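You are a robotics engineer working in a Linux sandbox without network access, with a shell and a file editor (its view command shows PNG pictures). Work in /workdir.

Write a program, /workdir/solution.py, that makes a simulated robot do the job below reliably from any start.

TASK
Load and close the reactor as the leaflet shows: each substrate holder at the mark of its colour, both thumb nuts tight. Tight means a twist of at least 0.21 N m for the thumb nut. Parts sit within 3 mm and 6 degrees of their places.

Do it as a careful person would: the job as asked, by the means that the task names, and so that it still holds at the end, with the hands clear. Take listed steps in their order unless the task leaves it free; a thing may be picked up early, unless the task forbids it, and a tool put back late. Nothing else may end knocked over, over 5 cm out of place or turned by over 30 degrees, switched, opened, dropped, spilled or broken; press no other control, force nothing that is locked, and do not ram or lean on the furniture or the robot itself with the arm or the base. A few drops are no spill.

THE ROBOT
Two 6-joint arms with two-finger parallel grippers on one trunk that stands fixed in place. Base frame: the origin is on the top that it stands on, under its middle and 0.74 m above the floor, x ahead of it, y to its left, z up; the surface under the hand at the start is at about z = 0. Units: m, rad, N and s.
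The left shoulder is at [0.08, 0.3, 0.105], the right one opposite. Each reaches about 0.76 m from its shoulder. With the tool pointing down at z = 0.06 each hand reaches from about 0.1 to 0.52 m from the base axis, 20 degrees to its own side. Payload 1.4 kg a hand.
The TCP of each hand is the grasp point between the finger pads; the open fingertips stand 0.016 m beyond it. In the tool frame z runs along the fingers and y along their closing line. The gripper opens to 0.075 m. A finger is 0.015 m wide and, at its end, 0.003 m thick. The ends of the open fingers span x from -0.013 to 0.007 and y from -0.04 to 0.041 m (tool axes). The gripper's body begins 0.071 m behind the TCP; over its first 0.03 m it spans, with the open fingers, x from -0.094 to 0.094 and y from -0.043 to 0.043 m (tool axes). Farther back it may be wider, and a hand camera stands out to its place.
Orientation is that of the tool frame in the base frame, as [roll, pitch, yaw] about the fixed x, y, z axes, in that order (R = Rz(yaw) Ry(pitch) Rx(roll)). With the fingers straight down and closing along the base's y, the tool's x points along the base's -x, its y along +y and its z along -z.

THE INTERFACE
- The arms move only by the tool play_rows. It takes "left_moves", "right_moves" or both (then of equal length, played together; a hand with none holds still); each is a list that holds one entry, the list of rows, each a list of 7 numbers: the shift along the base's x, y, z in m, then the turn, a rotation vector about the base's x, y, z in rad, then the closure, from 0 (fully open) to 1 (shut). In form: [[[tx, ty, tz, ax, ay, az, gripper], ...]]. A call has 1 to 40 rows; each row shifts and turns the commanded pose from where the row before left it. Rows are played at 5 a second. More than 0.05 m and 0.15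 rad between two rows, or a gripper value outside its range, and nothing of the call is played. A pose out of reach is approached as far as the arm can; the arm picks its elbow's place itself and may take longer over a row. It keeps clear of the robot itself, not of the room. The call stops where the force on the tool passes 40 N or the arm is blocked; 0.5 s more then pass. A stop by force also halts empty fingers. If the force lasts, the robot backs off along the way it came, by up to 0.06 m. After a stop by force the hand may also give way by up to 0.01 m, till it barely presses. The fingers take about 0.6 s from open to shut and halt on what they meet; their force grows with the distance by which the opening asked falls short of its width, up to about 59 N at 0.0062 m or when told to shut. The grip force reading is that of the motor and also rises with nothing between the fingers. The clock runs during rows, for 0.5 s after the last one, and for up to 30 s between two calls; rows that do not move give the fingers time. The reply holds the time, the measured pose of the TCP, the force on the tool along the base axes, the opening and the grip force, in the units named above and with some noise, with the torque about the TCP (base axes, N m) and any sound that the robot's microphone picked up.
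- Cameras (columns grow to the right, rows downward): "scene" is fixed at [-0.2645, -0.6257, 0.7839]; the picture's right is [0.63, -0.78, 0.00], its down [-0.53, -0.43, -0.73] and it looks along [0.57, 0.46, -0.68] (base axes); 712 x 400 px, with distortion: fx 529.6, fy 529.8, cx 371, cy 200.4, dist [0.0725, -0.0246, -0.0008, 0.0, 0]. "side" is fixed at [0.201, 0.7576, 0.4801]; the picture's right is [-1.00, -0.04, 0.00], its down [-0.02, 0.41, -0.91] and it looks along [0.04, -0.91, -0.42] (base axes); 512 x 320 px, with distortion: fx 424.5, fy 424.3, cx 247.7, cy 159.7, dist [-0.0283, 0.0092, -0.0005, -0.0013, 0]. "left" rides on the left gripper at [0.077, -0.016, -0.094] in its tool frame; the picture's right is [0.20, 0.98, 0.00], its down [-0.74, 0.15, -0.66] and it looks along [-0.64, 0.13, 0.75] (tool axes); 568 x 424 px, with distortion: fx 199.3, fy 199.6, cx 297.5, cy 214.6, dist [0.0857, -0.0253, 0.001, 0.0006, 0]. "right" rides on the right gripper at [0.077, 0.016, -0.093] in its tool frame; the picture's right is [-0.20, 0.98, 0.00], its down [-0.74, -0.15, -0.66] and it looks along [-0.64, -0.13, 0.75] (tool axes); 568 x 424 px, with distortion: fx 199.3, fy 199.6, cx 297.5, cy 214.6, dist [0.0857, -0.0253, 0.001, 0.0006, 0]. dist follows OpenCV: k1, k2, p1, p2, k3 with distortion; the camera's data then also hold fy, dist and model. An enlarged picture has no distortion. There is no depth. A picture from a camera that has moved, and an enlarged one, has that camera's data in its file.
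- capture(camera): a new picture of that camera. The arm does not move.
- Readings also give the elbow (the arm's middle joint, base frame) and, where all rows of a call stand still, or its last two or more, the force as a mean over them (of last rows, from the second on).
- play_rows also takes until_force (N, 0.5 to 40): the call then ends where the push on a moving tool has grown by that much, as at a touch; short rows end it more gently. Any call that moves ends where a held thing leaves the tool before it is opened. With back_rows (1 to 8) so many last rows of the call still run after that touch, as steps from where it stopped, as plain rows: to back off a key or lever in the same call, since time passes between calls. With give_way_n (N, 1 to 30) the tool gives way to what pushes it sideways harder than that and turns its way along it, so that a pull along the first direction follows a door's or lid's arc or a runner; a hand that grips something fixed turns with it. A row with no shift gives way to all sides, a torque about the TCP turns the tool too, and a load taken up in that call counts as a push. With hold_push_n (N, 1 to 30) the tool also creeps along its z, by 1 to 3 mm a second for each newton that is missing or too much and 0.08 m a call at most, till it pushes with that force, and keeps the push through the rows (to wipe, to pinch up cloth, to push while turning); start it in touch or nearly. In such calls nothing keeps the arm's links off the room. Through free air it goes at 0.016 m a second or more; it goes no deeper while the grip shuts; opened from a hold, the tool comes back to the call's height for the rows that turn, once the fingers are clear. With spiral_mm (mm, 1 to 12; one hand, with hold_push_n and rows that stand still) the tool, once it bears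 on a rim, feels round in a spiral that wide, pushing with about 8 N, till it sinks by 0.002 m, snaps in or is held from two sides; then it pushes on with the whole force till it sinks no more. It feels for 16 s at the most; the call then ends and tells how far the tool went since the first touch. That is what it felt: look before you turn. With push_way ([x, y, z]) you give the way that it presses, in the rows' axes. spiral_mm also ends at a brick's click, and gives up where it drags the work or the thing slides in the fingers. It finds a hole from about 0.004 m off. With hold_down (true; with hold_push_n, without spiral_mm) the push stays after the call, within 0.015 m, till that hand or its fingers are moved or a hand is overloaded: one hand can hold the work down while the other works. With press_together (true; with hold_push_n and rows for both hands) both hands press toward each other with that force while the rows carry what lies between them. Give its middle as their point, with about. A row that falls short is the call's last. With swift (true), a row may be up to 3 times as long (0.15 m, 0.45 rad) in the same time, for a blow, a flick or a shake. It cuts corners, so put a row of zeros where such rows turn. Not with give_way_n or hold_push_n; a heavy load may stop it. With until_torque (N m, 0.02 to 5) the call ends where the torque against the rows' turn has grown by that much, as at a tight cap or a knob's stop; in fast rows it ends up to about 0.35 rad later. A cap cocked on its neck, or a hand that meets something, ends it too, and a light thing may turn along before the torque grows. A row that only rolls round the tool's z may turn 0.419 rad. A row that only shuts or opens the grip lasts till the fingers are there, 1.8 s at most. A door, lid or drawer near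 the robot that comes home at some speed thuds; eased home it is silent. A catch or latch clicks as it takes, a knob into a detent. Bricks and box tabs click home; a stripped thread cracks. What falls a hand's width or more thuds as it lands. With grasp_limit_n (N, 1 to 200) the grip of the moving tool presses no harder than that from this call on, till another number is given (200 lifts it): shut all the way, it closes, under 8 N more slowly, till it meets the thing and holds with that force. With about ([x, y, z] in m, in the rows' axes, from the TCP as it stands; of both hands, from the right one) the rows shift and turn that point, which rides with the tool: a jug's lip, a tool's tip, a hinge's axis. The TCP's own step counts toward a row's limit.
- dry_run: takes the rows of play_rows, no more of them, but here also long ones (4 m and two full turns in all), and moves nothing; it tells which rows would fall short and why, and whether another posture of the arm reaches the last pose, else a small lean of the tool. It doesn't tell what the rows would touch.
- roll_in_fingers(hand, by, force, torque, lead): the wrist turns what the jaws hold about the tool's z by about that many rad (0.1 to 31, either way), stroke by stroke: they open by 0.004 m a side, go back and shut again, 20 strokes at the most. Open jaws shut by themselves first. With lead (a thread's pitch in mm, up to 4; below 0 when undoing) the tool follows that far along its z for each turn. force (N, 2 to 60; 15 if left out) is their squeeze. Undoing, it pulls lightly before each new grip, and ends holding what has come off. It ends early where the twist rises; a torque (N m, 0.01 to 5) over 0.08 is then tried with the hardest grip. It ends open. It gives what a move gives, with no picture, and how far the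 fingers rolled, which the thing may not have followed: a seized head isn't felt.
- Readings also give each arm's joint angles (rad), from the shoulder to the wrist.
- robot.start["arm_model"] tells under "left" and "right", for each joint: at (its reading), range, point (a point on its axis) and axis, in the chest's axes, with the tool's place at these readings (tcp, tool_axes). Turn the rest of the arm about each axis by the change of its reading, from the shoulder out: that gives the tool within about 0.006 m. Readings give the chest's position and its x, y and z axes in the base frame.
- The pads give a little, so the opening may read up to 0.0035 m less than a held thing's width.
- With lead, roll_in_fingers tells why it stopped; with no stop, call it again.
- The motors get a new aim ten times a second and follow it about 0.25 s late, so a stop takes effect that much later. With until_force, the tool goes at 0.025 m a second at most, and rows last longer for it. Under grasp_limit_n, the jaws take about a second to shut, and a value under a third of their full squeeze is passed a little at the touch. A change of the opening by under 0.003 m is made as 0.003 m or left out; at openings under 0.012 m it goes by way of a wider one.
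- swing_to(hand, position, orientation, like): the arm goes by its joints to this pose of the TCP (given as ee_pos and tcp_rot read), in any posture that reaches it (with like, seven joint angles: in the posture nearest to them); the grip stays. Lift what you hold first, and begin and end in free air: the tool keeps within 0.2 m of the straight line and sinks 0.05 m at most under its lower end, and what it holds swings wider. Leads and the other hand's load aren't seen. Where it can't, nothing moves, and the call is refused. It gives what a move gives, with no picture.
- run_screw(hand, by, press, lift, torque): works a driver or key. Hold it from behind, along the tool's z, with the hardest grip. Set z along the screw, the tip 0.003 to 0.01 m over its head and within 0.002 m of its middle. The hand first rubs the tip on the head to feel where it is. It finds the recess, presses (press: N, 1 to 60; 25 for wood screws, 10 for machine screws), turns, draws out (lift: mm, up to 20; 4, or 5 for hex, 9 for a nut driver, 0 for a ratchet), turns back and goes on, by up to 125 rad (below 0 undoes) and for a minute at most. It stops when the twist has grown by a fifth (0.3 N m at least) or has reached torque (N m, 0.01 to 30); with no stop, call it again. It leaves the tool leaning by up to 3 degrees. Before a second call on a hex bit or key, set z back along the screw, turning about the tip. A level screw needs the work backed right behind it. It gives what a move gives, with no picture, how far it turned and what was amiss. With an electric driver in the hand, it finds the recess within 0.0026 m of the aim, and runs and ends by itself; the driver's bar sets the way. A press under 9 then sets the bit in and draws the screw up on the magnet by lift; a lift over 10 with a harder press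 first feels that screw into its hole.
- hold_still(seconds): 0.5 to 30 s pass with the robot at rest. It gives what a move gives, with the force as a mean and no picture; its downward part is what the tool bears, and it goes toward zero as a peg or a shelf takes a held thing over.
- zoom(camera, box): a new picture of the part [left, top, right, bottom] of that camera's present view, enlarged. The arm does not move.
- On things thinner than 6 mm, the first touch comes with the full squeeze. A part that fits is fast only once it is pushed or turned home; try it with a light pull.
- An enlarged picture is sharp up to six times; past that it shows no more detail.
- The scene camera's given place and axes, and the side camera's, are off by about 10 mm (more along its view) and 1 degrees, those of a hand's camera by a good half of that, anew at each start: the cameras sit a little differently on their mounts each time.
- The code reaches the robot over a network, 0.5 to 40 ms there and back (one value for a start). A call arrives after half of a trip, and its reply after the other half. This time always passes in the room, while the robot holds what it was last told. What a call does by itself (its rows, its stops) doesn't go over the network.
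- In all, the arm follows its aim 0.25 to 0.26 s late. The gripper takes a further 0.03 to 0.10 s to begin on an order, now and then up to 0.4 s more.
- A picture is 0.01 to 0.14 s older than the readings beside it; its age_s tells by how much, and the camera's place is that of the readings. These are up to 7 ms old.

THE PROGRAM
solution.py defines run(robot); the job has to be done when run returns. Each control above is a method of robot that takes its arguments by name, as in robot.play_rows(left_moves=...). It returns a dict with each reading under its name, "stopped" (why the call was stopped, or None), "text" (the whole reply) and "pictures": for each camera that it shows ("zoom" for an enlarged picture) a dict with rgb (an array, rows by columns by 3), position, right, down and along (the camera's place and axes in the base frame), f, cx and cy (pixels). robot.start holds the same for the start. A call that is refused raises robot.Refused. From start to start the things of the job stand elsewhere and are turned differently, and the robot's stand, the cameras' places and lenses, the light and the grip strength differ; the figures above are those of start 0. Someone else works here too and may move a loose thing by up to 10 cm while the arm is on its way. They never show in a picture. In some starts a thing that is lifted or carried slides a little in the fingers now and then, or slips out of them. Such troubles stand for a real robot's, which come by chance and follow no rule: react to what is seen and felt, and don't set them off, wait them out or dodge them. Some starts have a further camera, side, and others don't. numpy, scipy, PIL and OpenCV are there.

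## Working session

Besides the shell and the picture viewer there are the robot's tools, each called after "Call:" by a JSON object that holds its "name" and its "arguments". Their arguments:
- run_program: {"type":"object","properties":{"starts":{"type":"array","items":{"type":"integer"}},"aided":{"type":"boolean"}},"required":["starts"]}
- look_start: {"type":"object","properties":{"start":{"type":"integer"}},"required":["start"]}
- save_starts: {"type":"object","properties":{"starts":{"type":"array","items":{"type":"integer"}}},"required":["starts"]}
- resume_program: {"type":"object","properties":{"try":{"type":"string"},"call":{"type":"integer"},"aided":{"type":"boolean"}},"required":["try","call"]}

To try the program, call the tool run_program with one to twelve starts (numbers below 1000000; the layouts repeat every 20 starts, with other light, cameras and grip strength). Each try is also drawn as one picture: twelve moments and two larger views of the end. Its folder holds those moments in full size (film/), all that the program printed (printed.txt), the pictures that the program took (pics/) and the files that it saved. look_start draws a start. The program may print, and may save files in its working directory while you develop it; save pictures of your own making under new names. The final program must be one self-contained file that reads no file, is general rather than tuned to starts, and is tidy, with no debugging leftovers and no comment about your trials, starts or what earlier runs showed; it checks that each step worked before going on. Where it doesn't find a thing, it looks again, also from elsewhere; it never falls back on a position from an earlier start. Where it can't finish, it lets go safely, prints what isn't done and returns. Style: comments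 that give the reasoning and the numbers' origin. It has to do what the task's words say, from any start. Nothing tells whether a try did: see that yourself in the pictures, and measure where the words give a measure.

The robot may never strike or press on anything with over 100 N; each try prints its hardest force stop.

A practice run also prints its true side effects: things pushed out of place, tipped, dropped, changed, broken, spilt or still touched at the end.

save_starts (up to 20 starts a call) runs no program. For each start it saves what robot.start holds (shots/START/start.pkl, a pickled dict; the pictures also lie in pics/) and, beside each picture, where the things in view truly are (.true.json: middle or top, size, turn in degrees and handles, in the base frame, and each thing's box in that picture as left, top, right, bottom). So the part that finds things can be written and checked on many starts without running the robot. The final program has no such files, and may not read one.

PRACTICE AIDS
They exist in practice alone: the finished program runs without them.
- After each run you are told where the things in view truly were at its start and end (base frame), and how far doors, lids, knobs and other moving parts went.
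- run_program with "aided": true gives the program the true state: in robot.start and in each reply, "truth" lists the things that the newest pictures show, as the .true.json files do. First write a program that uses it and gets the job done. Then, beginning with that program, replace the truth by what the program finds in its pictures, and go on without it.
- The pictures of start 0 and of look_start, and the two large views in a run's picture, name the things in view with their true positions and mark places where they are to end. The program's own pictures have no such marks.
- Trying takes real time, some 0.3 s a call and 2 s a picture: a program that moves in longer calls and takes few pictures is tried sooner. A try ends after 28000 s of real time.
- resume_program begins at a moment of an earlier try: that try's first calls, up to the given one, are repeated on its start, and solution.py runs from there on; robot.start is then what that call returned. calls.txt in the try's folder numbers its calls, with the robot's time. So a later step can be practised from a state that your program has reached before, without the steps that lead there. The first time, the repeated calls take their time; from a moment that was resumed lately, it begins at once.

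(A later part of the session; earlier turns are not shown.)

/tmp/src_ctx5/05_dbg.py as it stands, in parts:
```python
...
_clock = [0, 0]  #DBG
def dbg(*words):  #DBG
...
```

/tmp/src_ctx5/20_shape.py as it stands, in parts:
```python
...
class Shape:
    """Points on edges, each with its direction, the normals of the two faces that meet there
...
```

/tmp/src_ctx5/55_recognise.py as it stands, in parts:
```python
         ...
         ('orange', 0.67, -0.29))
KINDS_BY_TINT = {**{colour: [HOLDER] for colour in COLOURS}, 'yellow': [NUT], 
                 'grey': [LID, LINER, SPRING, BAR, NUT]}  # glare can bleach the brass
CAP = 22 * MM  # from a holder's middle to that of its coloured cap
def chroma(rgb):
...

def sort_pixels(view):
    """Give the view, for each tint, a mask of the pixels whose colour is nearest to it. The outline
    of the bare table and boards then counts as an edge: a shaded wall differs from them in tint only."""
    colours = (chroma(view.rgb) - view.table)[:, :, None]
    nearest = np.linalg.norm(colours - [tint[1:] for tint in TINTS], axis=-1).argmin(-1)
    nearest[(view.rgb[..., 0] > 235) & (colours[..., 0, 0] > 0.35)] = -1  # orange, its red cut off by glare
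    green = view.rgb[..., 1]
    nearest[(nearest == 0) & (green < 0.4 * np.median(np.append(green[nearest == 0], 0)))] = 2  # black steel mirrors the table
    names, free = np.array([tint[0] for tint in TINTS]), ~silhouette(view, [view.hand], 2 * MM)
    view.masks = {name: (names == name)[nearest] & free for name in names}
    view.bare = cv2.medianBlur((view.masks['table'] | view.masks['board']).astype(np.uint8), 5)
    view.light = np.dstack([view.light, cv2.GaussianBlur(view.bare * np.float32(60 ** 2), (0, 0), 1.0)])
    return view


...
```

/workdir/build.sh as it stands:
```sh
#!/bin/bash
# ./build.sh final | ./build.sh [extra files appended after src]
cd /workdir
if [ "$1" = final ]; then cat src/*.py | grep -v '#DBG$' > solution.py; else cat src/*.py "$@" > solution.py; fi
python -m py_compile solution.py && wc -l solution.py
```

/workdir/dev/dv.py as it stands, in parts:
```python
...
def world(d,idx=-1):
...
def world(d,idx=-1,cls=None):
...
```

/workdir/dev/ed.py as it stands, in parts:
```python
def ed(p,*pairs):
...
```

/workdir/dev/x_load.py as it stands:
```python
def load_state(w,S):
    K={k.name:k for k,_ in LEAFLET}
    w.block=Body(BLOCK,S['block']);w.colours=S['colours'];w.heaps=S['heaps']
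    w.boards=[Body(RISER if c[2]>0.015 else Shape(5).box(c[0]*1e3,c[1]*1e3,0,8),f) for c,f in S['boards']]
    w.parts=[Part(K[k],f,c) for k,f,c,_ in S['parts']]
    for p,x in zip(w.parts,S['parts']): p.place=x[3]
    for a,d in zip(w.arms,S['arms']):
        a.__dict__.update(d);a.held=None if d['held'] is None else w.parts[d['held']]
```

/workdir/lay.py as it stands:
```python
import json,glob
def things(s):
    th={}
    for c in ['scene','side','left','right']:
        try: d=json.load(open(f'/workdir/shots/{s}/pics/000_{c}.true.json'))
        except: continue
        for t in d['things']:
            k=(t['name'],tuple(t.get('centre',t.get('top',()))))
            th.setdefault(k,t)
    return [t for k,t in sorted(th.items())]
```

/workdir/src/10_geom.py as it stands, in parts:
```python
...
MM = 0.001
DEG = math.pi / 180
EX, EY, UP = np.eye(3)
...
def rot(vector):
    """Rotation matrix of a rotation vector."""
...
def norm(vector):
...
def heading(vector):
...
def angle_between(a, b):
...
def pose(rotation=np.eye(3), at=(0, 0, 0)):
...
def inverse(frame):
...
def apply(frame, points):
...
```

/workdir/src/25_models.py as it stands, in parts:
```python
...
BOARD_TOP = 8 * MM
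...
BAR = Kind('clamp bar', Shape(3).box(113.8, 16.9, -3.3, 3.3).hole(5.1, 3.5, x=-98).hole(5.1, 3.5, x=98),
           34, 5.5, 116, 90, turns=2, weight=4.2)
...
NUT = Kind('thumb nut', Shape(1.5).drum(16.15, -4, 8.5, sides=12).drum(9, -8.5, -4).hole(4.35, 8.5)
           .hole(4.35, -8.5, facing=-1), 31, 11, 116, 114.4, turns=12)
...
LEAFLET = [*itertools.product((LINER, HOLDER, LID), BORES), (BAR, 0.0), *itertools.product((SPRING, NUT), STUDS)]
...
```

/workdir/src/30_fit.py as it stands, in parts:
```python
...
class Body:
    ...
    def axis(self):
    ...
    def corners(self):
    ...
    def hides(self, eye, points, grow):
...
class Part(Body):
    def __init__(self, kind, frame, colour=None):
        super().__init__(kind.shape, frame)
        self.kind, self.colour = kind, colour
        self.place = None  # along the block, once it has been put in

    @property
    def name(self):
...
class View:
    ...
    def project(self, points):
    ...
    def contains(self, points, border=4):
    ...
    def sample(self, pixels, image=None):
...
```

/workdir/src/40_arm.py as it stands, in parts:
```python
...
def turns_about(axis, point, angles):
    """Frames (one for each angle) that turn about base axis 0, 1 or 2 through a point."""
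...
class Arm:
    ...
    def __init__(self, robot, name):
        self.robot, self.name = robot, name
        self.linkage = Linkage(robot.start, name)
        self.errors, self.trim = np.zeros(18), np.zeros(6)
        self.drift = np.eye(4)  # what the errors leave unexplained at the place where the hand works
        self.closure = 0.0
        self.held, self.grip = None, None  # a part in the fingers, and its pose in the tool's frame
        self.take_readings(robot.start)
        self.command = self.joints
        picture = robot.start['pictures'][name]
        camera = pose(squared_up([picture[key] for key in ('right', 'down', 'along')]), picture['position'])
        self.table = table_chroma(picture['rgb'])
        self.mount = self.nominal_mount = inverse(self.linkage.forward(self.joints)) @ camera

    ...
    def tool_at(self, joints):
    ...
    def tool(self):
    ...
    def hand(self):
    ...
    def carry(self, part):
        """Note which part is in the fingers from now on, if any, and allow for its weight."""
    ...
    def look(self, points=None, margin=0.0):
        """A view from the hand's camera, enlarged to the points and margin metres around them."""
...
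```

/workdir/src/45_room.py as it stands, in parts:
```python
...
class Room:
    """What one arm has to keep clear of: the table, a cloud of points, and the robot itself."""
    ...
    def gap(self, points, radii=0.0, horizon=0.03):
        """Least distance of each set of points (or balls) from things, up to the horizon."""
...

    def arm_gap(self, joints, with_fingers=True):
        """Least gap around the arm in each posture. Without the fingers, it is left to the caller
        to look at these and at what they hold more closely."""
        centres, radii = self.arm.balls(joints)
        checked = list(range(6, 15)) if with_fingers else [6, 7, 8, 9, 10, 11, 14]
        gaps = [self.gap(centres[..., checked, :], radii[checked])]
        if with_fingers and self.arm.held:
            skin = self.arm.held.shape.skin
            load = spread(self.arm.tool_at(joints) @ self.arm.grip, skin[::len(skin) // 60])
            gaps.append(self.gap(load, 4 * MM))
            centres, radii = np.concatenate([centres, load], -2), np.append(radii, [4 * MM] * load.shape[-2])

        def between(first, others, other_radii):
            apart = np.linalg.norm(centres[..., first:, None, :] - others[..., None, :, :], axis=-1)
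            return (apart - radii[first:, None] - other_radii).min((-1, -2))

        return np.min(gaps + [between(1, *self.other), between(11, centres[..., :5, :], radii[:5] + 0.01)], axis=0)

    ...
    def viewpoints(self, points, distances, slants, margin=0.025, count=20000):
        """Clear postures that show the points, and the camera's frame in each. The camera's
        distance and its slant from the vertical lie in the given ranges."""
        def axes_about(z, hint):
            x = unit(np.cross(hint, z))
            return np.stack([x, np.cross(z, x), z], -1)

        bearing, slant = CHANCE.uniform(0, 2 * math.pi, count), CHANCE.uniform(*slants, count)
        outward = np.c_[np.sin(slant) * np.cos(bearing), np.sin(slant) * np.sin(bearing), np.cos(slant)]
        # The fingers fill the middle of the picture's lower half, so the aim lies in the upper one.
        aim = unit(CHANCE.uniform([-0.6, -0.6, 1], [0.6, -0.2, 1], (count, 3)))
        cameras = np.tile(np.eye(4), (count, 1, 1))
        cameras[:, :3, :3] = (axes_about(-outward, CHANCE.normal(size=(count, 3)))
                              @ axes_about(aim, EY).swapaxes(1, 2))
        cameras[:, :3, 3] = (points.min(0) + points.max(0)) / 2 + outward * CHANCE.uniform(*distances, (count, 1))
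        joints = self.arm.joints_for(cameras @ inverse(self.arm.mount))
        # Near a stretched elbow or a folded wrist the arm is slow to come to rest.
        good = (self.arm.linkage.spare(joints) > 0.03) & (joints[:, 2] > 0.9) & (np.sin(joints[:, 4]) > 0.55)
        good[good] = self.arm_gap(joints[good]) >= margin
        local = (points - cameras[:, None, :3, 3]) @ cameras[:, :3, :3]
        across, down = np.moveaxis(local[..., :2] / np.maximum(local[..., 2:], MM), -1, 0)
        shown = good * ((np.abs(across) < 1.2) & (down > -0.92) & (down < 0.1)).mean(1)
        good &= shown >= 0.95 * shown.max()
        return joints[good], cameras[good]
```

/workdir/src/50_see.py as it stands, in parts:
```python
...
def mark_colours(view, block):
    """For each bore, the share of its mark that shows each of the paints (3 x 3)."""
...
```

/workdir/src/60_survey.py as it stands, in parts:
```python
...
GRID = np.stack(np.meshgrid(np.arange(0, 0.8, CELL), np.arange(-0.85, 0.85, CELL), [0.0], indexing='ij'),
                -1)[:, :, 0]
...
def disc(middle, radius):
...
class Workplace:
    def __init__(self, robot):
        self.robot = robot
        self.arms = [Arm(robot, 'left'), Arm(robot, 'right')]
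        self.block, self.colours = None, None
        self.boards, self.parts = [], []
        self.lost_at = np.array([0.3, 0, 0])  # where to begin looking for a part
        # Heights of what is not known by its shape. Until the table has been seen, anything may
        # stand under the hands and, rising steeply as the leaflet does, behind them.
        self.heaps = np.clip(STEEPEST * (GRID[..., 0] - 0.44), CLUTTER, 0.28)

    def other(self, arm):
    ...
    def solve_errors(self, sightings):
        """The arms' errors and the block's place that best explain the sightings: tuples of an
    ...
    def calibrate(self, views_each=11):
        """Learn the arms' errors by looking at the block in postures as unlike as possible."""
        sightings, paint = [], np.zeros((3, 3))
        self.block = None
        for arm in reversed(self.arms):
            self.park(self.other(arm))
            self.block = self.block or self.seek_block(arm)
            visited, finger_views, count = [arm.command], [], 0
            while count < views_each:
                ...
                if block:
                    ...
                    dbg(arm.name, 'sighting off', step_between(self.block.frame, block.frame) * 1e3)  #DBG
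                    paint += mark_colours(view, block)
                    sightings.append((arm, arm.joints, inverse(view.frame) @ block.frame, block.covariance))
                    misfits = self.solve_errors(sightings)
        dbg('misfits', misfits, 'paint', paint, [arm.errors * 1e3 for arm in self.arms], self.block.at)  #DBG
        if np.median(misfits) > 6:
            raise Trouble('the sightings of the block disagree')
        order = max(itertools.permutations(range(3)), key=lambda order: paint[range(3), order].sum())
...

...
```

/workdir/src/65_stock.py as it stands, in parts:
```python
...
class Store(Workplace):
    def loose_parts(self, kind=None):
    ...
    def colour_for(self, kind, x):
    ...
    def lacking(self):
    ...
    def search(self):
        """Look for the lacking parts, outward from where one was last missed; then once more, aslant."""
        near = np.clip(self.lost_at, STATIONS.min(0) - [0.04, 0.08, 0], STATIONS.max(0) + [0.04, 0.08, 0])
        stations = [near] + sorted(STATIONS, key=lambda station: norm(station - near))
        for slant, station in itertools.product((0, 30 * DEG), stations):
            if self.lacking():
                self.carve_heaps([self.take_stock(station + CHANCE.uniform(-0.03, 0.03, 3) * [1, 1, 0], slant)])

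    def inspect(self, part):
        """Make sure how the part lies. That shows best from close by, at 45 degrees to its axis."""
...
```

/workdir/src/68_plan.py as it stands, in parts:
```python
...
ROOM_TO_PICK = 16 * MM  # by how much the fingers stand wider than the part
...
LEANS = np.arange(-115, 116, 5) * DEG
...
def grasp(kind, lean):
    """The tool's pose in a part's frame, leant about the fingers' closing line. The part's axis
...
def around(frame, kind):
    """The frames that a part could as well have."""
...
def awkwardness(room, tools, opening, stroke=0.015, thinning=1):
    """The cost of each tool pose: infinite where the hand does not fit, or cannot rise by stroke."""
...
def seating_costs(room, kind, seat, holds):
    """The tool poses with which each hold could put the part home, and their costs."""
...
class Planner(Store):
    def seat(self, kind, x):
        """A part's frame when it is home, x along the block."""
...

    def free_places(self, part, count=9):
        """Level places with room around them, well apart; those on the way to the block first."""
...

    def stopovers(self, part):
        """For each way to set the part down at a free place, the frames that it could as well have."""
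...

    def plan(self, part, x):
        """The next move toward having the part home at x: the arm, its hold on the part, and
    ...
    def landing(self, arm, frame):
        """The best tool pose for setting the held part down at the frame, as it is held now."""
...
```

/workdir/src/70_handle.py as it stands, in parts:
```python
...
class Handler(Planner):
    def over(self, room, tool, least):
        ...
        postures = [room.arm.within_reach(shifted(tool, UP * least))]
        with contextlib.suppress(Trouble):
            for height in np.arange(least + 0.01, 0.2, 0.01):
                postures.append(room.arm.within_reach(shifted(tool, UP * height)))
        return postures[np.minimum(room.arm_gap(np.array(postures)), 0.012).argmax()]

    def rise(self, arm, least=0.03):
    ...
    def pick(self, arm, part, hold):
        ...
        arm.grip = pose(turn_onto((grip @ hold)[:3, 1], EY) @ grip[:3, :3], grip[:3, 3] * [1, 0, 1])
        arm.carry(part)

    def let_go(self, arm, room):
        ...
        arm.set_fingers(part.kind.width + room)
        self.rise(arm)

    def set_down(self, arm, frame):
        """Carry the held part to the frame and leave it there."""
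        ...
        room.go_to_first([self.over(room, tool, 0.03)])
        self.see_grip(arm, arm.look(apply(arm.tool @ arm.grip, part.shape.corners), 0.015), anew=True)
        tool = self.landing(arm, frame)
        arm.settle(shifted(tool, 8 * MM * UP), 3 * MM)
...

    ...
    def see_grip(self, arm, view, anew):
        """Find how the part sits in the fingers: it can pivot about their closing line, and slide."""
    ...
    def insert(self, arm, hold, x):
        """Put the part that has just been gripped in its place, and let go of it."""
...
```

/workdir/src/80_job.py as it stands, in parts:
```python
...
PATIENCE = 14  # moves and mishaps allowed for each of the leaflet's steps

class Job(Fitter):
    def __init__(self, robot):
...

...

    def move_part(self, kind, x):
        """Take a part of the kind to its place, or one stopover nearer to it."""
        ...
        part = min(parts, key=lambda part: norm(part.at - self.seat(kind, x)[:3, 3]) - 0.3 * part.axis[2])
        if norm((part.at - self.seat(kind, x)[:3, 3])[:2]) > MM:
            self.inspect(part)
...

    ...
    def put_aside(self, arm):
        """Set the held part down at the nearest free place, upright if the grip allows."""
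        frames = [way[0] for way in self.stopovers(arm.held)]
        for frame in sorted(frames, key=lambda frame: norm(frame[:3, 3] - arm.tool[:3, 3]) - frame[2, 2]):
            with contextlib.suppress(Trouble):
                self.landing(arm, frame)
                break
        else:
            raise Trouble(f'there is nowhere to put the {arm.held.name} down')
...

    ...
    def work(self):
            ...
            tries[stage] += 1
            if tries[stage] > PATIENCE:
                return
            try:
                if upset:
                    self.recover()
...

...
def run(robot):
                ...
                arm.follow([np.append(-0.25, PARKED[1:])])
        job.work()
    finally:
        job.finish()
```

```bash
cd /workdir && cat dev/ed.py && cat dev/i4.py && grep -n "table_chroma" -r dev src | head; cat dev/dv.py | head -90
```

```text
def ed(p,*pairs):
    p='/workdir/'+p;s=open(p).read()
    for a,b in zip(pairs[::2],pairs[1::2]):
        if isinstance(a,tuple):
            i=s.index(a[0]);j=s.index(a[1],i) if a[1] else len(s);s=s[:i]+b+s[j:]
        else:
            assert s.count(a)==1,(p,s.count(a),a);s=s.replace(a,b)
    open(p,'w').write(s)
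import sys;sys.path.insert(0,'/workdir/dev')
from dv import *
PAL=dict(table=(150,200,160),board=(140,90,50),grey=(255,255,255),yellow=(255,255,0),blue=(0,0,255),green=(0,130,0),orange=(255,100,0))
def tints(v):
    sort_pixels(v);im=v.rgb*0
    for k,m in v.masks.items(): im[m]=PAL[k]
    return im
if __name__=='__main__':
    d='runs/029_start47';L=loadlog(d);K=kept(d);N=[n for name,n,x in K if name=='overview']
    v=one_view(d,N[9],L,K);print(v.table,table_chroma(v.rgb));ims=[v.rgb,tints(v)]
    for y in (-.2,-.25,-.3,-.35,-.39): print(v.sample(v.project(np.array([[[.39,y,.027]]])),chroma(v.rgb)-v.table),end='')
    d='runs/029_start56';ims.append(cv2.resize(cv2.imread(d+'/film/11_4482s.png')[...,::-1],None,fx=.7,fy=.7))
    show(ims,3,.9)
dev/i4.py:10:    v=one_view(d,N[9],L,K);print(v.table,table_chroma(v.rgb));ims=[v.rgb,tints(v)]
dev/dv.py:104:            v=View(withrgb(L[n][3]['pictures']['zoom']),x[1]);v.hand=Body(hand_shape(max(x[3],0)),x[2]);v.name=x[0];v.table=x[4] if len(x)>4 else table_chroma(start_of(d)['pictures'][x[0]]['rgb']);return v
src/40_arm.py:130:        self.table = table_chroma(picture['rgb'])
src/55_recognise.py:20:def table_chroma(rgb):
import sys,glob,pickle,time
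sys.path.insert(0,'/workdir/dev');sys.path.insert(0,'/workdir')
for _f in sorted(glob.glob('/workdir/src/*.py')): exec(compile(open(_f).read(),_f,'exec'))
from log import loadlog,withrgb
from mont import mont
from lay import things
np.set_printoptions(precision=2,suppress=True,linewidth=200)
def camframe(p):
    U,_,V=np.linalg.svd(np.array([p['right'],p['down'],p['along']]).T);return pose(U@V,p['position'])
def draw(view,bodies,others=(),up=1):
    im=cv2.resize(view.rgb,None,fx=up,fy=up,interpolation=cv2.INTER_CUBIC)
    for b in bodies:
        P,_,w=b.edges_in(view,list(bodies)+list(others))
        for u,ww in zip(view.project(apply(b.frame,P)),w):
            u=(u+.5)*up-.5
            cv2.circle(im,(int(round(u[0]*16)),int(round(u[1]*16))),12,(255,0,0) if ww==1 else (255,255,0),-1,cv2.LINE_AA,4)
    return im
def show(ims,cols=3,scale=1): mont(ims,'/workdir/pics/m.png',cols,scale)
def zooms(d):
    L=loadlog(d);last=L[0][3];out=[]
    for n,name,kw,r,t in L:
        if 'left_ee_pos' in r: last=r
        if name=='zoom': out.append((kw['camera'],r['pictures']['zoom'],last,n))
    return L,out
def shape_ba(mk,p,groups,reach=0.001,iters=4,prior=2.0):
    """groups: list of (views, body, others); each group has a free pose. Returns params."""
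    p=np.array(p,float);p0=p.copy()
    for it in range(iters):
        S=mk(p);D=[]
        for k in range(len(p)):
            for e in(1e-4,-1e-4):
                q=p.copy();q[k]+=e;E=mk(q).edges
                if len(E)==len(S.edges): D.append((E[:,:3]-S.edges[:,:3])/e);break
        D=np.array(D);key={tuple(e[:6]):i for i,e in enumerate(S.edges)}
        H=np.diag(np.ones(len(p))/np.array(prior)**2);g=H@(p0-p);rs=[]
        for views,b,oth in groups:
            b.shape=S;fit(views,[b],{b:leeway(.01,.1)},[reach*1.5,reach],oth)
            Hs=np.zeros((len(p)+6,)*2);gs=np.zeros(len(p)+6);Hs[-6:,-6:]=leeway(.01,.1)
            for v in views:
                P,T,w=b.edges_in(v,oth)
                if len(P)<6: continue
                idx=[key[tuple(np.r_[a,c])] for a,c in zip(P,T)]
                W=apply(b.frame,P);u,n,rate=v.edge_normals(W,T@b.frame[:3,:3].T)
                wd=max(1.5,reach*v.pixels_per_metre(b.at));o,d=v.nearest_edges(u,n,wd)
                Jm=np.c_[np.einsum('kni,ni->nk',D[:,idx],rate@b.frame[:3,:3]),rate,np.cross(W-b.at,rate)]
                tr=w*d/(1+(o/wd/.5)**2)**2;Hs+=Jm.T@(Jm*tr[:,None]);gs+=Jm.T@(o*tr);rs+=list(np.abs(o[d>.3]))
            n=len(p);X=Hs[:n,n:]@np.linalg.inv(Hs[n:,n:]);H+=Hs[:n,:n]-X@Hs[n:,:n];g+=gs[:n]-X@gs[n:]
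        p=p+np.linalg.solve(H,g)
    print(p,'+-',np.sqrt(np.diag(np.linalg.inv(H))),'med px',np.median(rs));return p
def ba2(mk,p,prior,groups,reaches,lee=leeway(.01,.015)):
    """groups: [frame,[(view,arg)...]] ; frame is refined in place (group[0])"""
    p=np.array(p,float);p0=p.copy();F0=[g[0] for g in groups];n=len(p);prior=np.ones(n)*prior
    for it,reach in enumerate(reaches):
        N=n+6*len(groups);H=np.zeros((N,N));g=np.zeros(N);H[:n,:n]=np.diag(prior**-2.)*(1e6 if it<2 else 1);g[:n]=H[:n,:n]@(p0-p);cache={};rs=[]
        for gi,G in enumerate(groups):
            sl=slice(n+6*gi,n+6*gi+6);le=G[2] if len(G)>2 else lee;H[sl,sl]=le;g[sl]=le@step_between(G[0],F0[gi])
            for v,arg in G[1]:
                if arg not in cache:
                    S=mk(p,arg);D=[]
                    for k in range(n):
                        for e in(1e-4,-1e-4):
                            q=p.copy();q[k]+=e;E=mk(q,arg).edges
                            if len(E)==len(S.edges): D.append((E[:,:3]-S.edges[:,:3])/e);break
                        else: D.append(S.edges[:,:3]*0)
                    cache[arg]=S,np.array(D),{tuple(e[:6]):i for i,e in enumerate(S.edges)}
                S,D,key=cache[arg];b=Body(S,G[0]);P,T,w=b.edges_in(v)
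                if len(P)<6: continue
                idx=[key[tuple(np.r_[a,c])] for a,c in zip(P,T)]
                W=apply(b.frame,P);u,nn,rate=v.edge_normals(W,T@b.frame[:3,:3].T)
                wd=max(1.5,reach*v.pixels_per_metre(b.at));o,d=v.nearest_edges(u,nn,wd)
                Jm=np.zeros((len(P),N));Jm[:,:n]=np.einsum('kni,ni->nk',D[:,idx],rate@b.frame[:3,:3]);Jm[:,sl]=np.c_[rate,np.cross(W-b.at,rate)]
                tr=w*d/(1+(o/wd/.7)**2)**2/max(1.5,wd/3)**2;H+=Jm.T@(Jm*tr[:,None]);g+=Jm.T@(o*tr);rs+=list(np.abs(o[d>.3]))
        x=np.linalg.solve(H,g);p=p+x[:n]
        for gi,G in enumerate(groups): G[0]=moved(G[0],x[n+6*gi:n+6*gi+6])
    print(p,'\n+-',np.sqrt(np.diag(np.linalg.inv(H))[:n]),'med px',np.median(rs),[step_between(a,G[0])*1e3 for a,G in zip(F0,groups)][:4]);return p
class Fake: pass
def replay(d):
    """per call: commanded joints of each row"""
    L=loadlog(d);rb=Fake();rb.start=L[0][3];arms={h:Arm(rb,h) for h in('left','right')};cmd={h:a.read_tool for h,a in arms.items()};out={}
    for n,name,kw,r,t in L:
        for h,a in arms.items():
            if name=='play_rows' and h+'_moves' in kw:
                Q=[]
                for row in kw[h+'_moves'][0]: cmd[h]=moved(cmd[h],np.array(row[:6]));Q.append(a.linkage.backward(cmd[h]))
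                out[n]=(a,np.array(Q),r)
    return L,arms,out
def kept(d):
    out=[]
    with open(d+'/kept.pkl','rb') as f:
        while True:
```

View /workdir/pics/m.png

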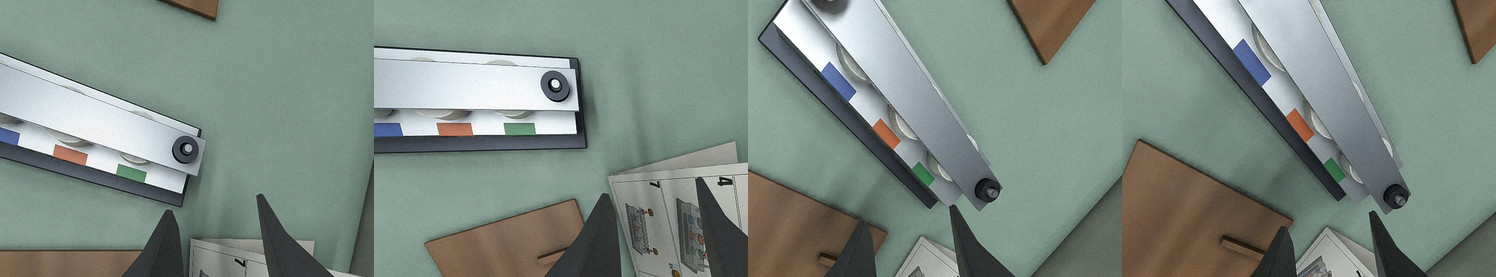

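```bash
cd /workdir && cat > /tmp/e1.py <<'EOF'
import sys;sys.path.insert(0,'dev')
from ed import ed
ed('src/55_recognise.py',('def table_chroma','def sort_pixels'),'''def table_colours(view, block):
    """Samples of the table's colour as this camera renders it, from a ring around the block."""
    ring = apply(block.frame, Shape.ring(1, 0, 0, 60) * [0.17, 0.09, 0])
    shown = view.contains(ring) & ~block.hides(view.at, ring, 3 * MM) & ~view.hand.hides(view.at, ring, 3 * MM)
    return list(view.sample(view.project(ring)[None], chroma(view.rgb))[0, shown])


''', "'yellow': [NUT], \n","'yellow': [NUT],\n")
ed('src/40_arm.py',"        self.table = table_chroma(picture['rgb'])\n","",
"        self.closure = 0.0\n        self.held,","        self.table = None  # its colour in this hand's camera\n        self.closure = 0.0\n        self.held,")
ed('src/60_survey.py',"visited, finger_views, count = [arm.command], [], 0","visited, finger_views, table, count = [arm.command], [], [], 0",
"                    paint += mark_colours(view, block)\n","                    paint += mark_colours(view, block)\n                    table += table_colours(view, block)\n",
"                    misfits = self.solve_errors(sightings)\n","                    misfits = self.solve_errors(sightings)\n            arm.table = np.median(table, axis=0)\n            dbg('table', arm.table * 100, len(table))  #DBG\n")
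s=open('dev/dv.py').read()
s+='''
def table_chroma(rgb):
    colours, table = chroma(rgb), np.array([-0.14, -0.08])
    for reach in (0.11, 0.08, 0.05, 0.05):
        table = np.median(colours[np.linalg.norm(colours - table, axis=-1) < reach], axis=0)
    return table
'''
open('dev/dv.py','w').write(s)
EOF
python /tmp/e1.py; sed -n 90,140p dev/dv.py; cat dev/h1.py
```

```text
        while True:
            try: out.append(pickle.load(f))
            except EOFError: return out
def views_of(d):
    """{call number: View} with the frames that the program gave them"""
    L=loadlog(d);out={}
    for name,n,x in kept(d):
        if name=='view':
            v=View(withrgb(L[n][3]['pictures']['zoom']),x[1]);v.hand=Body(hand_shape(max(x[3],0)),x[2]);v.name=x[0];out[n]=v
    return out
def one_view(d,n,L=None,K=None):
    L=L or loadlog(d)
    for name,m,x in K or kept(d):
        if name=='view' and m==n:
            v=View(withrgb(L[n][3]['pictures']['zoom']),x[1]);v.hand=Body(hand_shape(max(x[3],0)),x[2]);v.name=x[0];v.table=x[4] if len(x)>4 else table_chroma(start_of(d)['pictures'][x[0]]['rgb']);return v
def overviews(d):
    L=loadlog(d);K=kept(d);return [one_view(d,n,L,K) for name,n,x in K if name=='overview']
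KK={k.name:k for k in (LINER,HOLDER,LID,BAR,SPRING,NUT)}
def sights(d,ns,raw=True):
    L=loadlog(d);K=kept(d);S=[(n,x) for name,n,x in K if name=='sight'];ims=[]
    for m in ns:
        n,x=min(S,key=lambda s:abs(s[0]-m));v=one_view(d,n,L,K)
        ims+=[v.rgb]*raw+[draw(v,[Part(KK[x[0]],x[1]),Body(BLOCK,x[2])],[v.hand])]
    return ims
def world(d,idx=-1):
    S=[x for name,n,x in kept(d) if name=='state'][idx];rb=Fake();rb.start=loadlog(d)[0][3];w=Handler(rb)
    w.block=Body(BLOCK,S['block']);w.colours=S['colours'];w.G=S.get('G');w.heaps=S['heaps']
    w.boards=[Body(Shape(5).box(c[0]*1e3,c[1]*1e3,0,8),f) for c,f in S['boards']];w.parts=[Part(KK[k],f,c) for k,f,c in S['parts']]
    for a,x in zip(w.arms,S['arms']): a.__dict__.update(x);a.held=None if x['held'] is None else w.parts[x['held']]
    return w
NAMES={'white liner':LINER,'liner lid':LID,'clamp bar':BAR,'disc spring pack':SPRING,'thumb nut':NUT}
def truth_of(d):
    K=kept(d);T=[x for n,_,x in K if n=='truth'][0];G=[x for n,_,x in K if n=='gauge'][0];s=int(d.split('start')[-1])
    return [dict(t,at=apply(G,t['centre']),kind=NAMES.get(t['name'],HOLDER if 'holder' in t['name'] else None)) for t in T]
D21=[f'/workdir/runs/021_start{s}' for s in (1,2,4,6,7,10,12,13,16,17)]+[f'/workdir/runs/022_start{s}' for s in (9,14)]
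@functools.lru_cache
def start_of(d): return pickle.load(open(f"/workdir/shots/{int(d.split('start')[-1])%20}/start.pkl",'rb'))
def truth2(d,block):
    T=things(int(d.split('start')[-1])%20);tb=[t for t in T if t['name']=='reactor block'][0];tf=pose(rot(UP*tb['yaw']*DEG),np.array(tb['centre'])*[1,1,0])
    if (tf[:3,0]@block[:3,0])<0: tf=tf@pose(rot(UP*math.pi))
    G=block@inverse(tf)
    return [dict(t,at=apply(G,t['centre']),kind=NAMES.get(t['name'],HOLDER if 'holder' in t['name'] else None)) for t in T if t['name'] in NAMES or 'holder' in t['name']]
def compare(P,T,tol=6):
    P=list(P);o=[];E=[];S=[];Z=[]
    for t in T:
        p=min(P,key=lambda p:norm(p.at-t['at'])) if P else None
        if not p or norm(p.at-t['at'])>0.015 or p.kind is not t['kind']: o.append(('MISS',t['name'],t['at'].round(2).tolist(),t['tilt']));continue
        P.remove(p);tilt=angle_between(p.axis,UP)/DEG;E.append(norm(p.at-t['at'])*1e3);S.append(p.support);Z.append((p.at-t['at'])[2]*1e3)
        if p.kind is SPRING: tilt=min(tilt,180-tilt)
        if abs(tilt-t['tilt'])>tol: o.append(('TILT',p.name,round(tilt),t['tilt']))
    return (f'err {np.median(E):.1f} {max(E):.1f} z {min(Z):.1f} {max(Z):.1f} sup {min(S):.2f} {np.median(S):.2f} '+str(o+[('EXTRA',p.name,p.at.round(2).tolist(),round(p.support,2)) for p in P])).replace("'",'')
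import sys;sys.path.insert(0,'/workdir/dev')
from dv import *
def chain(w,p,x):
    o=''
    for _ in range(6):
        try:
            a,tool,way=w.plan(p,x);o+=f'{a.name[0]}{"~"*w.last_plan[1]}{w.last_plan[2]:.0f}({w.last_plan[0]:.0f})'
            if way is None: break
            a.held,a.grip=p,inverse(tool)@p.frame
            try: t=w.landing(a,way);o+=f'>{"U" if way[2,2]>.5 else "L"}{min(angle_between((t@a.grip)[:3,2],s*way[:3,2]) for s in(1,-1))/DEG:.0f}>'
            finally: a.held=None
            p.frame=way
        except Trouble as e: o+='FAIL '+str(e)[:12];break
    return o
def one(d):
    w=world(d);o=[];t0=time.time()
    for k,X in LEAFLET:
        for x,p in zip(X,sorted(w.loose_parts(k),key=lambda p:(abs(p.axis[2])<.9,norm(p.at-w.block.at)))):
            o.append(k.name[:3]+('/%.0f'%(angle_between(p.axis,UP)/DEG))*int(abs(p.axis[2])<.98)+':'+chain(w,p,x));p.frame=w.seat(k,x);p.place=x
    return f'{d[-2:]} {time.time()-t0:.0f}s '+' '.join(o)
if __name__=='__main__': print('\n'.join(multiprocessing.Pool(2).map(one,sorted(glob.glob(f'runs/028_*')),1)))
```

```bash
cd /workdir && grep -c "left the tool" runs/02[2-9]*/dbg.txt | grep -v ":0"; cat > /tmp/e2.py <<'EOF'
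import sys;sys.path.insert(0,'dev')
from ed import ed
ed('src/60_survey.py',"        self.lost_at = np.array([0.3, 0, 0])  # where to begin looking for a part\n",
"        self.lost_at = np.array([0.3, 0, 0])  # where to begin looking for a part\n        self.sought_in_vain = collections.Counter()\n")
ed('src/65_stock.py',"""then once more, aslant.\"\"\"
""","""then once more, aslant.
        What is not found may be hidden by other parts, and is left until it is needed.\"\"\"
""","            if self.lacking():\n","            if self.lacking() - self.sought_in_vain:\n",
"* [1, 1, 0], slant)])\n","* [1, 1, 0], slant)])\n        self.sought_in_vain = self.lacking()\n")
ed('src/30_fit.py',"        self.place = None  # along the block, once it has been put in\n","        self.place = None  # along the block, once it has been put in\n        self.taken_from = frame\n")
ed('src/70_handle.py',"        arm.carry(part)\n","        part.taken_from = part.frame\n        arm.carry(part)\n",
"        self.see_grip(arm, arm.look(apply(arm.tool @ arm.grip, part.shape.corners), 0.015), anew=True)\n",
"        with contextlib.suppress(Trouble):\n            self.see_grip(arm, arm.look(apply(arm.tool @ arm.grip, part.shape.corners), 0.015), anew=True)\n")
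ed('src/80_job.py',('    def move_part','        if norm((part.at - self.seat(kind, x)[:3, 3])[:2]) > MM'),'''    def next_part(self, kind, x):
        """The part to put in at x. Near and upright ones go first, which makes room for the awkward ones."""
        for searched in range(3):
            if searched:
                self.sought_in_vain.clear()
                self.search()
            parts = [part for part in self.loose_parts(kind) if part.colour == self.colour_for(kind, x)]
            if parts:
                return min(parts, key=lambda part: norm(part.at - self.seat(kind, x)[:3, 3]) - 0.3 * part.axis[2])
        raise Hopeless(f'a {kind.name} is nowhere to be seen')

    def move_part(self, kind, x):
        """Take a part of the kind to its place, or one stopover nearer to it."""
        part = self.next_part(kind, x)
''',
"class Job(Fitter):",'''class Hopeless(Exception):
    """The job cannot be finished."""


class Job(Fitter):''',
('        """Set the held part down at the nearest','            with contextlib.suppress(Trouble):\n                self.landing'),
'''        """Set the held part down at the nearest free place, upright if the grip allows.
        The bar is best put back on its strips of wood."""
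        frames = sorted((way[0] for way in self.stopovers(arm.held)),
                        key=lambda frame: norm(frame[:3, 3] - arm.tool[:3, 3]) - frame[2, 2])
        frames.insert(0 if arm.held.kind is BAR else len(frames), arm.held.taken_from)
        for frame in frames:
''',
"""                self.rise(arm)

    def recover""","""                with contextlib.suppress(Trouble):  # a detour may still lead away from here
                    self.rise(arm)

    def recover""",
"""            if tries[stage] > PATIENCE:
                return
""","""            if tries[stage] > PATIENCE:
                raise Hopeless('the same step has failed too often')
            if _clock[1] > 3000: raise Hopeless('time cap')  #DBG
""",
"""        job.work()
""","""        job.work()
    except Hopeless as reason:
        print(f'Giving up: {reason}.')
""")
EOF
python /tmp/e2.py && ./build.sh && grep -n "^def world" -A8 dev/dv.py | tail -10
```

```text
runs/023_start12/dbg.txt:2
runs/025_start12/dbg.txt:2
runs/026_start12/dbg.txt:2
2268 solution.py
--
143:def world(d,idx=-1,cls=None):
144-    S=[x for name,n,x in kept(d) if name=='state'][idx];rb=Fake();rb.start=loadlog(d)[0][3]
145-    for p in rb.start['pictures'].values(): p['rgb']=np.tile(np.uint8([140,160,148]),(424,568,1))
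146-    w=(cls or Planner)(rb);load_state(w,S);return w
147-exec(open('/workdir/dev/x_load.py').read())
148-
149-def table_chroma(rgb):
150-    colours, table = chroma(rgb), np.array([-0.14, -0.08])
151-    for reach in (0.11, 0.08, 0.05, 0.05):
```

```bash
cd /workdir && time timeout 560 python dev/smoke.py runs/028_start31; grep -c . /tmp/smoke.txt; grep TROUBLE /tmp/smoke.txt | head
```

```text
Looking again: no clear way for the left arm.
Looking again: no clear way for the left arm.
Looking again: no clear way for the left arm.
Looking again: no clear way for the left arm.
Looking again: no clear way for the left arm.
Looking again: no clear way for the left arm.
Looking again: no clear way for the left arm.
Looking again: no clear way for the left arm.
Looking again: no clear way for the left arm.
Looking again: no clear way for the left arm.
Looking again: no clear way for the left arm.
Looking again: no clear way for the left arm.
Looking again: no clear way for the left arm.
Looking again: no clear way for the left arm.
751
[0 0s] TROUBLE no clear way for the left arm work>advance>move_part>insert>dip_in>call_watcher>face>go_to_first
[0 0s] TROUBLE no clear way for the left arm work>advance>move_part>insert>dip_in>call_watcher>face>go_to_first
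[0 0s] TROUBLE no clear way for the left arm work>advance>move_part>insert>dip_in>call_watcher>face>go_to_first
[0 0s] TROUBLE no clear way for the left arm work>advance>move_part>insert>dip_in>call_watcher>face>go_to_first
[0 0s] TROUBLE no clear way for the left arm work>advance>move_part>insert>dip_in>call_watcher>face>go_to_first
[0 0s] TROUBLE no clear way for the left arm work>advance>move_part>insert>dip_in>call_watcher>face>go_to_first
[0 0s] TROUBLE no clear way for the left arm work>advance>move_part>insert>dip_in>call_watcher>face>go_to_first
[0 0s] TROUBLE no clear way for the left arm work>advance>move_part>insert>dip_in>call_watcher>face>go_to_first
[0 0s] TROUBLE no clear way for the left arm work>advance>move_part>insert>dip_in>call_watcher>face>go_to_first
[0 0s] TROUBLE no clear way for the left arm work>advance>move_part>insert>dip_in>call_watcher>face>go_to_firstTraceback (most recent call last):
  File "/workdir/dev/smoke.py", line 23, in <module>
    w.work();w.finish();print(rb.t,rb.n)
    ~~~~~~^^
  File "/workdir/src/80_job.py", line 124, in work
    raise Hopeless('the same step has failed too often')
dv.Hopeless: the same step has failed too often

real	0m44.518s
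user	0m48.604s
sys	0m0.996s
```

```bash
cd /workdir && grep -n "plan\|TROUBLE" /tmp/smoke.txt | cut -c1-150 | head -16; sed -i 's/^w.work();w.finish();print(rb.t,rb.n)/if __name__=="__main__":\n    try: w.work()\n    except Hopeless as e: print(e)\n    w.finish();print(rb.t,rb.n)/' dev/smoke.py
cat > /tmp/s1.py <<'EOF'
import sys;sys.path.insert(0,'/workdir/dev')
from smoke import *
og=Room.go_to_first
def g(s,goals):
    try: return og(s,goals)
    except Trouble:
        o=w.other(s.arm)
        print(len(goals),s.arm.command,o.joints,o.tool[:3,3],o.held.name, s.arm_gap(s.arm.command))
        for q in goals[:6]: print(q,s.arm.tool_at(q)[:3,3],s.arm_gap(q))
        pts=np.vstack([apply(o.tool@o.grip,o.held.shape.corners),w.block.corners])
        for m in(.045,.035,.025,.015):
          print(m,[len(s.viewpoints(pts,(.2,.38),(a*DEG,(a+10)*DEG),m)[0]) for a in (25,35,45,55,65)])
        sys.exit()
Room.go_to_first=g
w.work()
EOF
python /tmp/s1.py runs/028_start31
```

```text
1:[0 0s] plan liner left cost 2.082 end 0 lean 20 None
55:[0 0s] plan liner left cost 2.187 end 0 lean -20 None
106:[0 0s] plan liner left cost 3.339 end 0 lean -25 None
157:[0 0s] plan blue holder left cost 2.183 end 0 lean 20 None
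208:[0 0s] plan orange holder right cost 0.8999 end 0 lean 5 None
259:[0 0s] plan green holder left cost 3.657 end 0 lean -25 None
310:[0 0s] plan lid right cost 1.224 end 0 lean 10 None
351:[0 0s] plan lid left cost 1.593 end 0 lean 10 None
392:[0 0s] plan lid left cost 3.069 end 0 lean -25 None
433:[0 0s] plan clamp bar right cost 0.4004 end 0 lean 0 None
447:[0 0s] TROUBLE no clear way for the left arm work>advance>move_part>insert>dip_in>call_watcher>face>go_to_first
459:[0 0s] plan clamp bar right cost 0.4004 end 0 lean 0 None
470:[0 0s] TROUBLE no clear way for the left arm work>advance>move_part>insert>dip_in>call_watcher>face>go_to_first
482:[0 0s] plan clamp bar right cost 0.4004 end 0 lean 0 None
493:[0 0s] TROUBLE no clear way for the left arm work>advance>move_part>insert>dip_in>call_watcher>face>go_to_first
505:[0 0s] plan clamp bar right cost 0.4004 end 0 lean 0 None
0 [-0.7  -0.35  1.65  1.45  1.57 -0.  ] [0.68 0.21 1.5  1.42 1.56 0.43] [ 0.27 -0.1   0.15] clamp bar 0.03
0.045 [0, 0, 0, 0, 0]
0.035 [0, 0, 0, 0, 0]
0.025 [126, 145, 199, 264, 308]
0.015 [176, 217, 259, 344, 404]
```

```bash
cd /workdir && cat > /tmp/e3.py <<'EOF'
import sys;sys.path.insert(0,'dev')
from ed import ed
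ed('src/45_room.py',"def arm_gap(self, joints, with_fingers=True):","def arm_gap(self, joints, with_fingers=True, horizon=0.03):",
"self.gap(centres[..., checked, :], radii[checked])]","self.gap(centres[..., checked, :], radii[checked], horizon)]",
"self.gap(load, 4 * MM))","self.gap(load, 4 * MM, horizon))",
"self.arm_gap(joints[good]) >= margin","self.arm_gap(joints[good], horizon=margin) >= margin")
EOF
python /tmp/e3.py; for s in 31 36; do (time timeout 560 python dev/smoke.py runs/028_start$s) 2>&1 | sort | uniq -c | grep -v "user\|sys" & done; wait
```

```text
      1 
      1 1010.7000000000774 684
      1 The reactor is loaded and closed.
      1 real	1m51.797s
      1 
      1 1109.7000000000942 746
      1 The reactor is loaded and closed.
      1 real	2m9.958s
```

```bash
cd /workdir; cat > dev/h2.py <<'EOF'
import sys;sys.path.insert(0,'/workdir/dev')
from dv import *
for d in sorted(glob.glob('runs/028_*'))+[f'runs/029_start{s}' for s in (40,42,52)]:
    w=world(d,1 if '029' in d else -1)
    for k,x in LEAFLET[:9]:
        p=w.loose_parts(k)[0];p.frame=w.seat(k,x);p.place=x
    bar=w.loose_parts(BAR)[0]
    holds=np.array([grasp(BAR,l) for l in LEANS]);o=[]
    for a in w.arms:
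        room=w.room(a,[bar],alone=True)
        picks=awkwardness(room,around(bar.frame,BAR)@holds[:,None],BAR.width+ROOM_TO_PICK).min(-1)
        home=seating_costs(room,BAR,w.seat(BAR,0),holds)[1].min(-1)
        f=lambda c:[(round(l/DEG),round(v)) for l,v in zip(LEANS,c) if v<1e9]
        if '33' in d: print(a.name,'pick',f(picks),'home',f(home))
        t=picks+home;o.append((a.name,round(LEANS[t.argmin()]/DEG),t.min().round(1),int((t<1e9).sum())))
    print(d[-2:],bar.at,round(heading(bar.frame[:3,0])/DEG),w.block.at,round(heading(w.block.frame[:3,0])/DEG),o)
EOF
python dev/h2.py | sed 's/np.float64//g'
```

```text
Traceback (most recent call last):
  File "/workdir/dev/h2.py", line 6, in <module>
    p=w.loose_parts(k)[0];p.frame=w.seat(k,x);p.place=x
      ~~~~~~~~~~~~~~~~^^^
IndexError: list index out of range
```

```bash
cd /workdir && sed -i 's/        p=w.loose_parts(k)\[0\];p.frame=w.seat(k,x);p.place=x/        for p in w.loose_parts(k)[:1]: p.frame=w.seat(k,x);p.place=x/' dev/h2.py; python dev/h2.py | sed 's/np.float64//g'; python - <<'EOF'
from lay import things
for s in range(20):
    T=things(s);b=[t for t in T if t['name']=='clamp bar'];k=[t for t in T if t['name']=='reactor block'][0]
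    print(s,[round(x,2) for x in b[0]['centre'][:2]],round(b[0]['yaw']),[round(x,2) for x in k['centre'][:2]],round(k['yaw']),end=' | ')
EOF
```

```text
21 [ 0.35 -0.38  0.02] 91 [ 0.33 -0.1   0.  ] 72 [('left', -115, (inf), 0), ('right', -5, (0.6), 9)]
27 [ 0.39 -0.28  0.02] -89 [0.32 0.02 0.  ] -168 [('left', -115, (inf), 0), ('right', -15, (1.3), 6)]
30 [ 0.39 -0.44  0.02] 92 [ 0.35 -0.24  0.  ] -2 [('left', -115, (inf), 0), ('right', 0, (0.4), 11)]
31 [ 0.34 -0.38  0.02] 90 [ 0.27 -0.11  0.  ] 16 [('left', -115, (inf), 0), ('right', 0, (0.4), 11)]
left pick [] home [(-65, 18), (-60, 15), (-55, 13), (-50, 11), (-45, 9), (-40, 7), (-35, 5), (-30, 4), (-25, 3), (-20, 2), (-15, 1), (-10, 1)]
right pick [(-35, 1), (-30, 0), (-25, 0), (-20, 0), (-15, 0), (-10, 0), (-5, 0), (0, 0), (5, 0), (10, 0), (15, 0), (20, 0), (25, 0), (30, 0), (35, 1)] home []
33 [ 0.36 -0.33  0.02] 92 [ 0.31 -0.01  0.  ] -35 [('left', -115, (inf), 0), ('right', -115, (inf), 0)]
36 [ 0.39 -0.3   0.02] 96 [ 0.33 -0.05  0.  ] -7 [('left', -115, (inf), 0), ('right', -5, (0.6), 8)]
38 [ 0.38 -0.35  0.03] 89 [ 0.35 -0.06  0.  ] -123 [('left', -115, (inf), 0), ('right', -5, (0.5), 9)]
40 [ 0.36 -0.4   0.02] 97 [ 0.3  -0.19  0.  ] 179 [('left', -115, (inf), 0), ('right', 0, (0.4), 11)]
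42 [ 0.4  -0.32  0.02] 94 [ 0.34 -0.01  0.  ] 14 [('left', -115, (inf), 0), ('right', -10, (1.2), 7)]
52 [ 0.37 -0.43  0.02] 91 [ 0.31 -0.09  0.  ] -106 [('left', -115, (inf), 0), ('right', -5, (0.7), 11)]
0 [0.35, -0.4] -82 [0.29, -0.19] 179 | 1 [0.34, -0.39] -90 [0.32, -0.1] 71 | 2 [0.4, -0.34] -87 [0.34, -0.02] 13 | 3 [0.31, -0.37] -87 [0.3, -0.09] -88 | 4 [0.34, -0.43] -90 [0.27, -0.15] -6 | 5 [0.41, -0.34] -94 [0.35, -0.09] -2 | 6 [0.37, -0.38] -89 [0.26, -0.1] 121 | 7 [0.4, -0.28] -90 [0.32, 0.02] -168 | 8 [0.41, -0.33] -86 [0.33, -0.05] 94 | 9 [0.36, -0.37] -82 [0.36, -0.05] -170 | 10 [0.4, -0.44] -88 [0.35, -0.24] -2 | 11 [0.34, -0.39] -90 [0.27, -0.11] 15 | 12 [0.37, -0.43] -89 [0.32, -0.09] -107 | 13 [0.34, -0.34] -90 [0.29, -0.02] -36 | 14 [0.41, -0.27] -82 [0.32, 0.01] -127 | 15 [0.37, -0.37] -89 [0.26, -0.09] -79 | 16 [0.4, -0.3] -84 [0.34, -0.05] -7 | 17 [0.4, -0.48] -90 [0.37, -0.21] 100 | 18 [0.4, -0.34] -90 [0.36, -0.06] -122 | 19 [0.39, -0.33] -89 [0.33, -0.04] 78 | 
```

```bash
cd /workdir && cat > /tmp/e4.py <<'EOF'
import sys;sys.path.insert(0,'dev')
from ed import ed
ed('src/68_plan.py',('    def free_places','    def plan('),'''    def free_places(self, part, footprint, count):
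        """Level places with room for the footprint, well apart; those on the way to the block first."""
        points = GRID[(np.abs(GRID[..., 0] - 0.33) < 0.16) & (np.abs(GRID[..., 1]) < 0.5)]
        cloud, covered = self.room(self.arms[0], [part]).tree.data, points + footprint[:, None]
        room = cKDTree(cloud[cloud[:, 2] > BOARD_TOP + MM, :2]).query(covered[..., :2])[0].min(0)
        levels = np.array([self.levels(each) for each in covered])
        detour = sum(np.linalg.norm(points - body.at, axis=1) for body in (part, self.block))
        merit = (1 + np.minimum(room, 0.055) - 0.1 * detour) * (np.ptp(levels, axis=0) == 0) * (room > 9 * MM)
        places = []
        while merit.any() and len(places) < count:
            places.append(points[merit.argmax()] + levels[0, merit.argmax()] * UP)
            merit[np.linalg.norm(points - places[-1], axis=1) < 0.08] = 0
        return places

    def stopovers(self, part):
        """For each way to set the part down at a free place, the frames that it could as well have."""
        kind, ways, size = part.kind, [], part.shape.corners.max(0)
        headings = [rot(UP * angle) for angle in np.arange(0, 360, 30) * DEG]
        if kind is BAR:
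            footprint = np.array(list(itertools.product(np.linspace(-1, 1, 13), (-1, 1), [0]))) * (size + 5 * MM)
            return [around(pose(turn, place + kind.half * UP), kind)
                    for turn in headings[:6] for place in self.free_places(part, footprint @ turn.T, 5)]
        for place in self.free_places(part, disc(np.zeros(3), norm(size) + 5 * MM), 9):
            ways.append(around(pose(at=place + kind.half * UP), kind)[::len(kind.turns) // 12])
            ways += [pose(turn @ rot(EY * math.pi / 2), place + kind.width / 2 * UP)
                     @ turns_about(2, np.zeros(3), np.array([0, math.pi])) for turn in headings]
        return ways

''')
EOF
python /tmp/e4.py; cat > dev/h1.py <<'EOF'
import sys;sys.path.insert(0,'/workdir/dev')
from dv import *
import multiprocessing
def chain(w,p,x):
    o=''
    for _ in range(6):
        try:
            a,hold,way=w.plan(p,x);o+=f'{a.name[0]}{"~"*w.last_plan[1]}{w.last_plan[2]:.0f}({w.last_plan[0]:.0f})'
            if way is None: break
            a.held,a.grip=p,inverse(hold)
            try: t=w.landing(a,way);o+=f'>{"U" if way[2,2]>.5 else "L"}{way[:2,3]}>'
            finally: a.held=None
            p.frame=way
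        except Trouble as e: o+='FAIL '+str(e)[:12];break
    return o
def one(d):
    w=world(d,1 if '028' not in d else -1);o=[];t0=time.time()
    for k,x in LEAFLET:
        for p in sorted(w.loose_parts(k),key=lambda p:(abs(p.axis[2])<.9,norm(p.at-w.block.at)))[:1]:
            c=k.name[:3]+('/%.0f'%(angle_between(p.axis,UP)/DEG))*int(abs(p.axis[2])<.98)+':'+chain(w,p,x);p.frame=w.seat(k,x);p.place=x
            if '>' in c or 'FAIL' in c or w.last_plan[0]>7: o.append(c)
    return f'{d[-2:]} {time.time()-t0:.0f}s '+' '.join(o)
if __name__=='__main__': print('\n'.join(multiprocessing.Pool(2).map(one,sys.argv[1:],1)))
EOF
OMP_NUM_THREADS=1 timeout 550 python dev/h1.py runs/028_start{33,36,30,27}
```

```text
33 45s cla:r0(5)>U[ 0.24 -0.12]>l-10(1)
36 66s lin/87:l~90(11)>L[0.49 0.35]>l-60(7)>U[0.3  0.07]>r0(0) hol/91:l~70(12)>L[0.28 0.23]>r50(7)>U[0.19 0.12]>r10(1)
30 79s lin/90:l~75(10)>L[ 0.25 -0.09]>r50(6)>U[ 0.2  -0.02]>r0(0) lin/90:l-60(6)>U[ 0.3  -0.09]>r0(0) hol:l0(5)>U[ 0.18 -0.02]>r0(0) hol:l0(5)>U[ 0.25 -0.03]>r0(0) spr/31:r-45(5)>U[ 0.29 -0.11]>r5(1)
27 63s hol/91:l~75(11)>L[0.27 0.28]>l-60(6)>U[0.27 0.27]>l5(1) spr/89:r~-70(8)>U[0.29 0.19]>l15(1)
```

```bash
cd /workdir && ./build.sh
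```

```text
2269 solution.py
```

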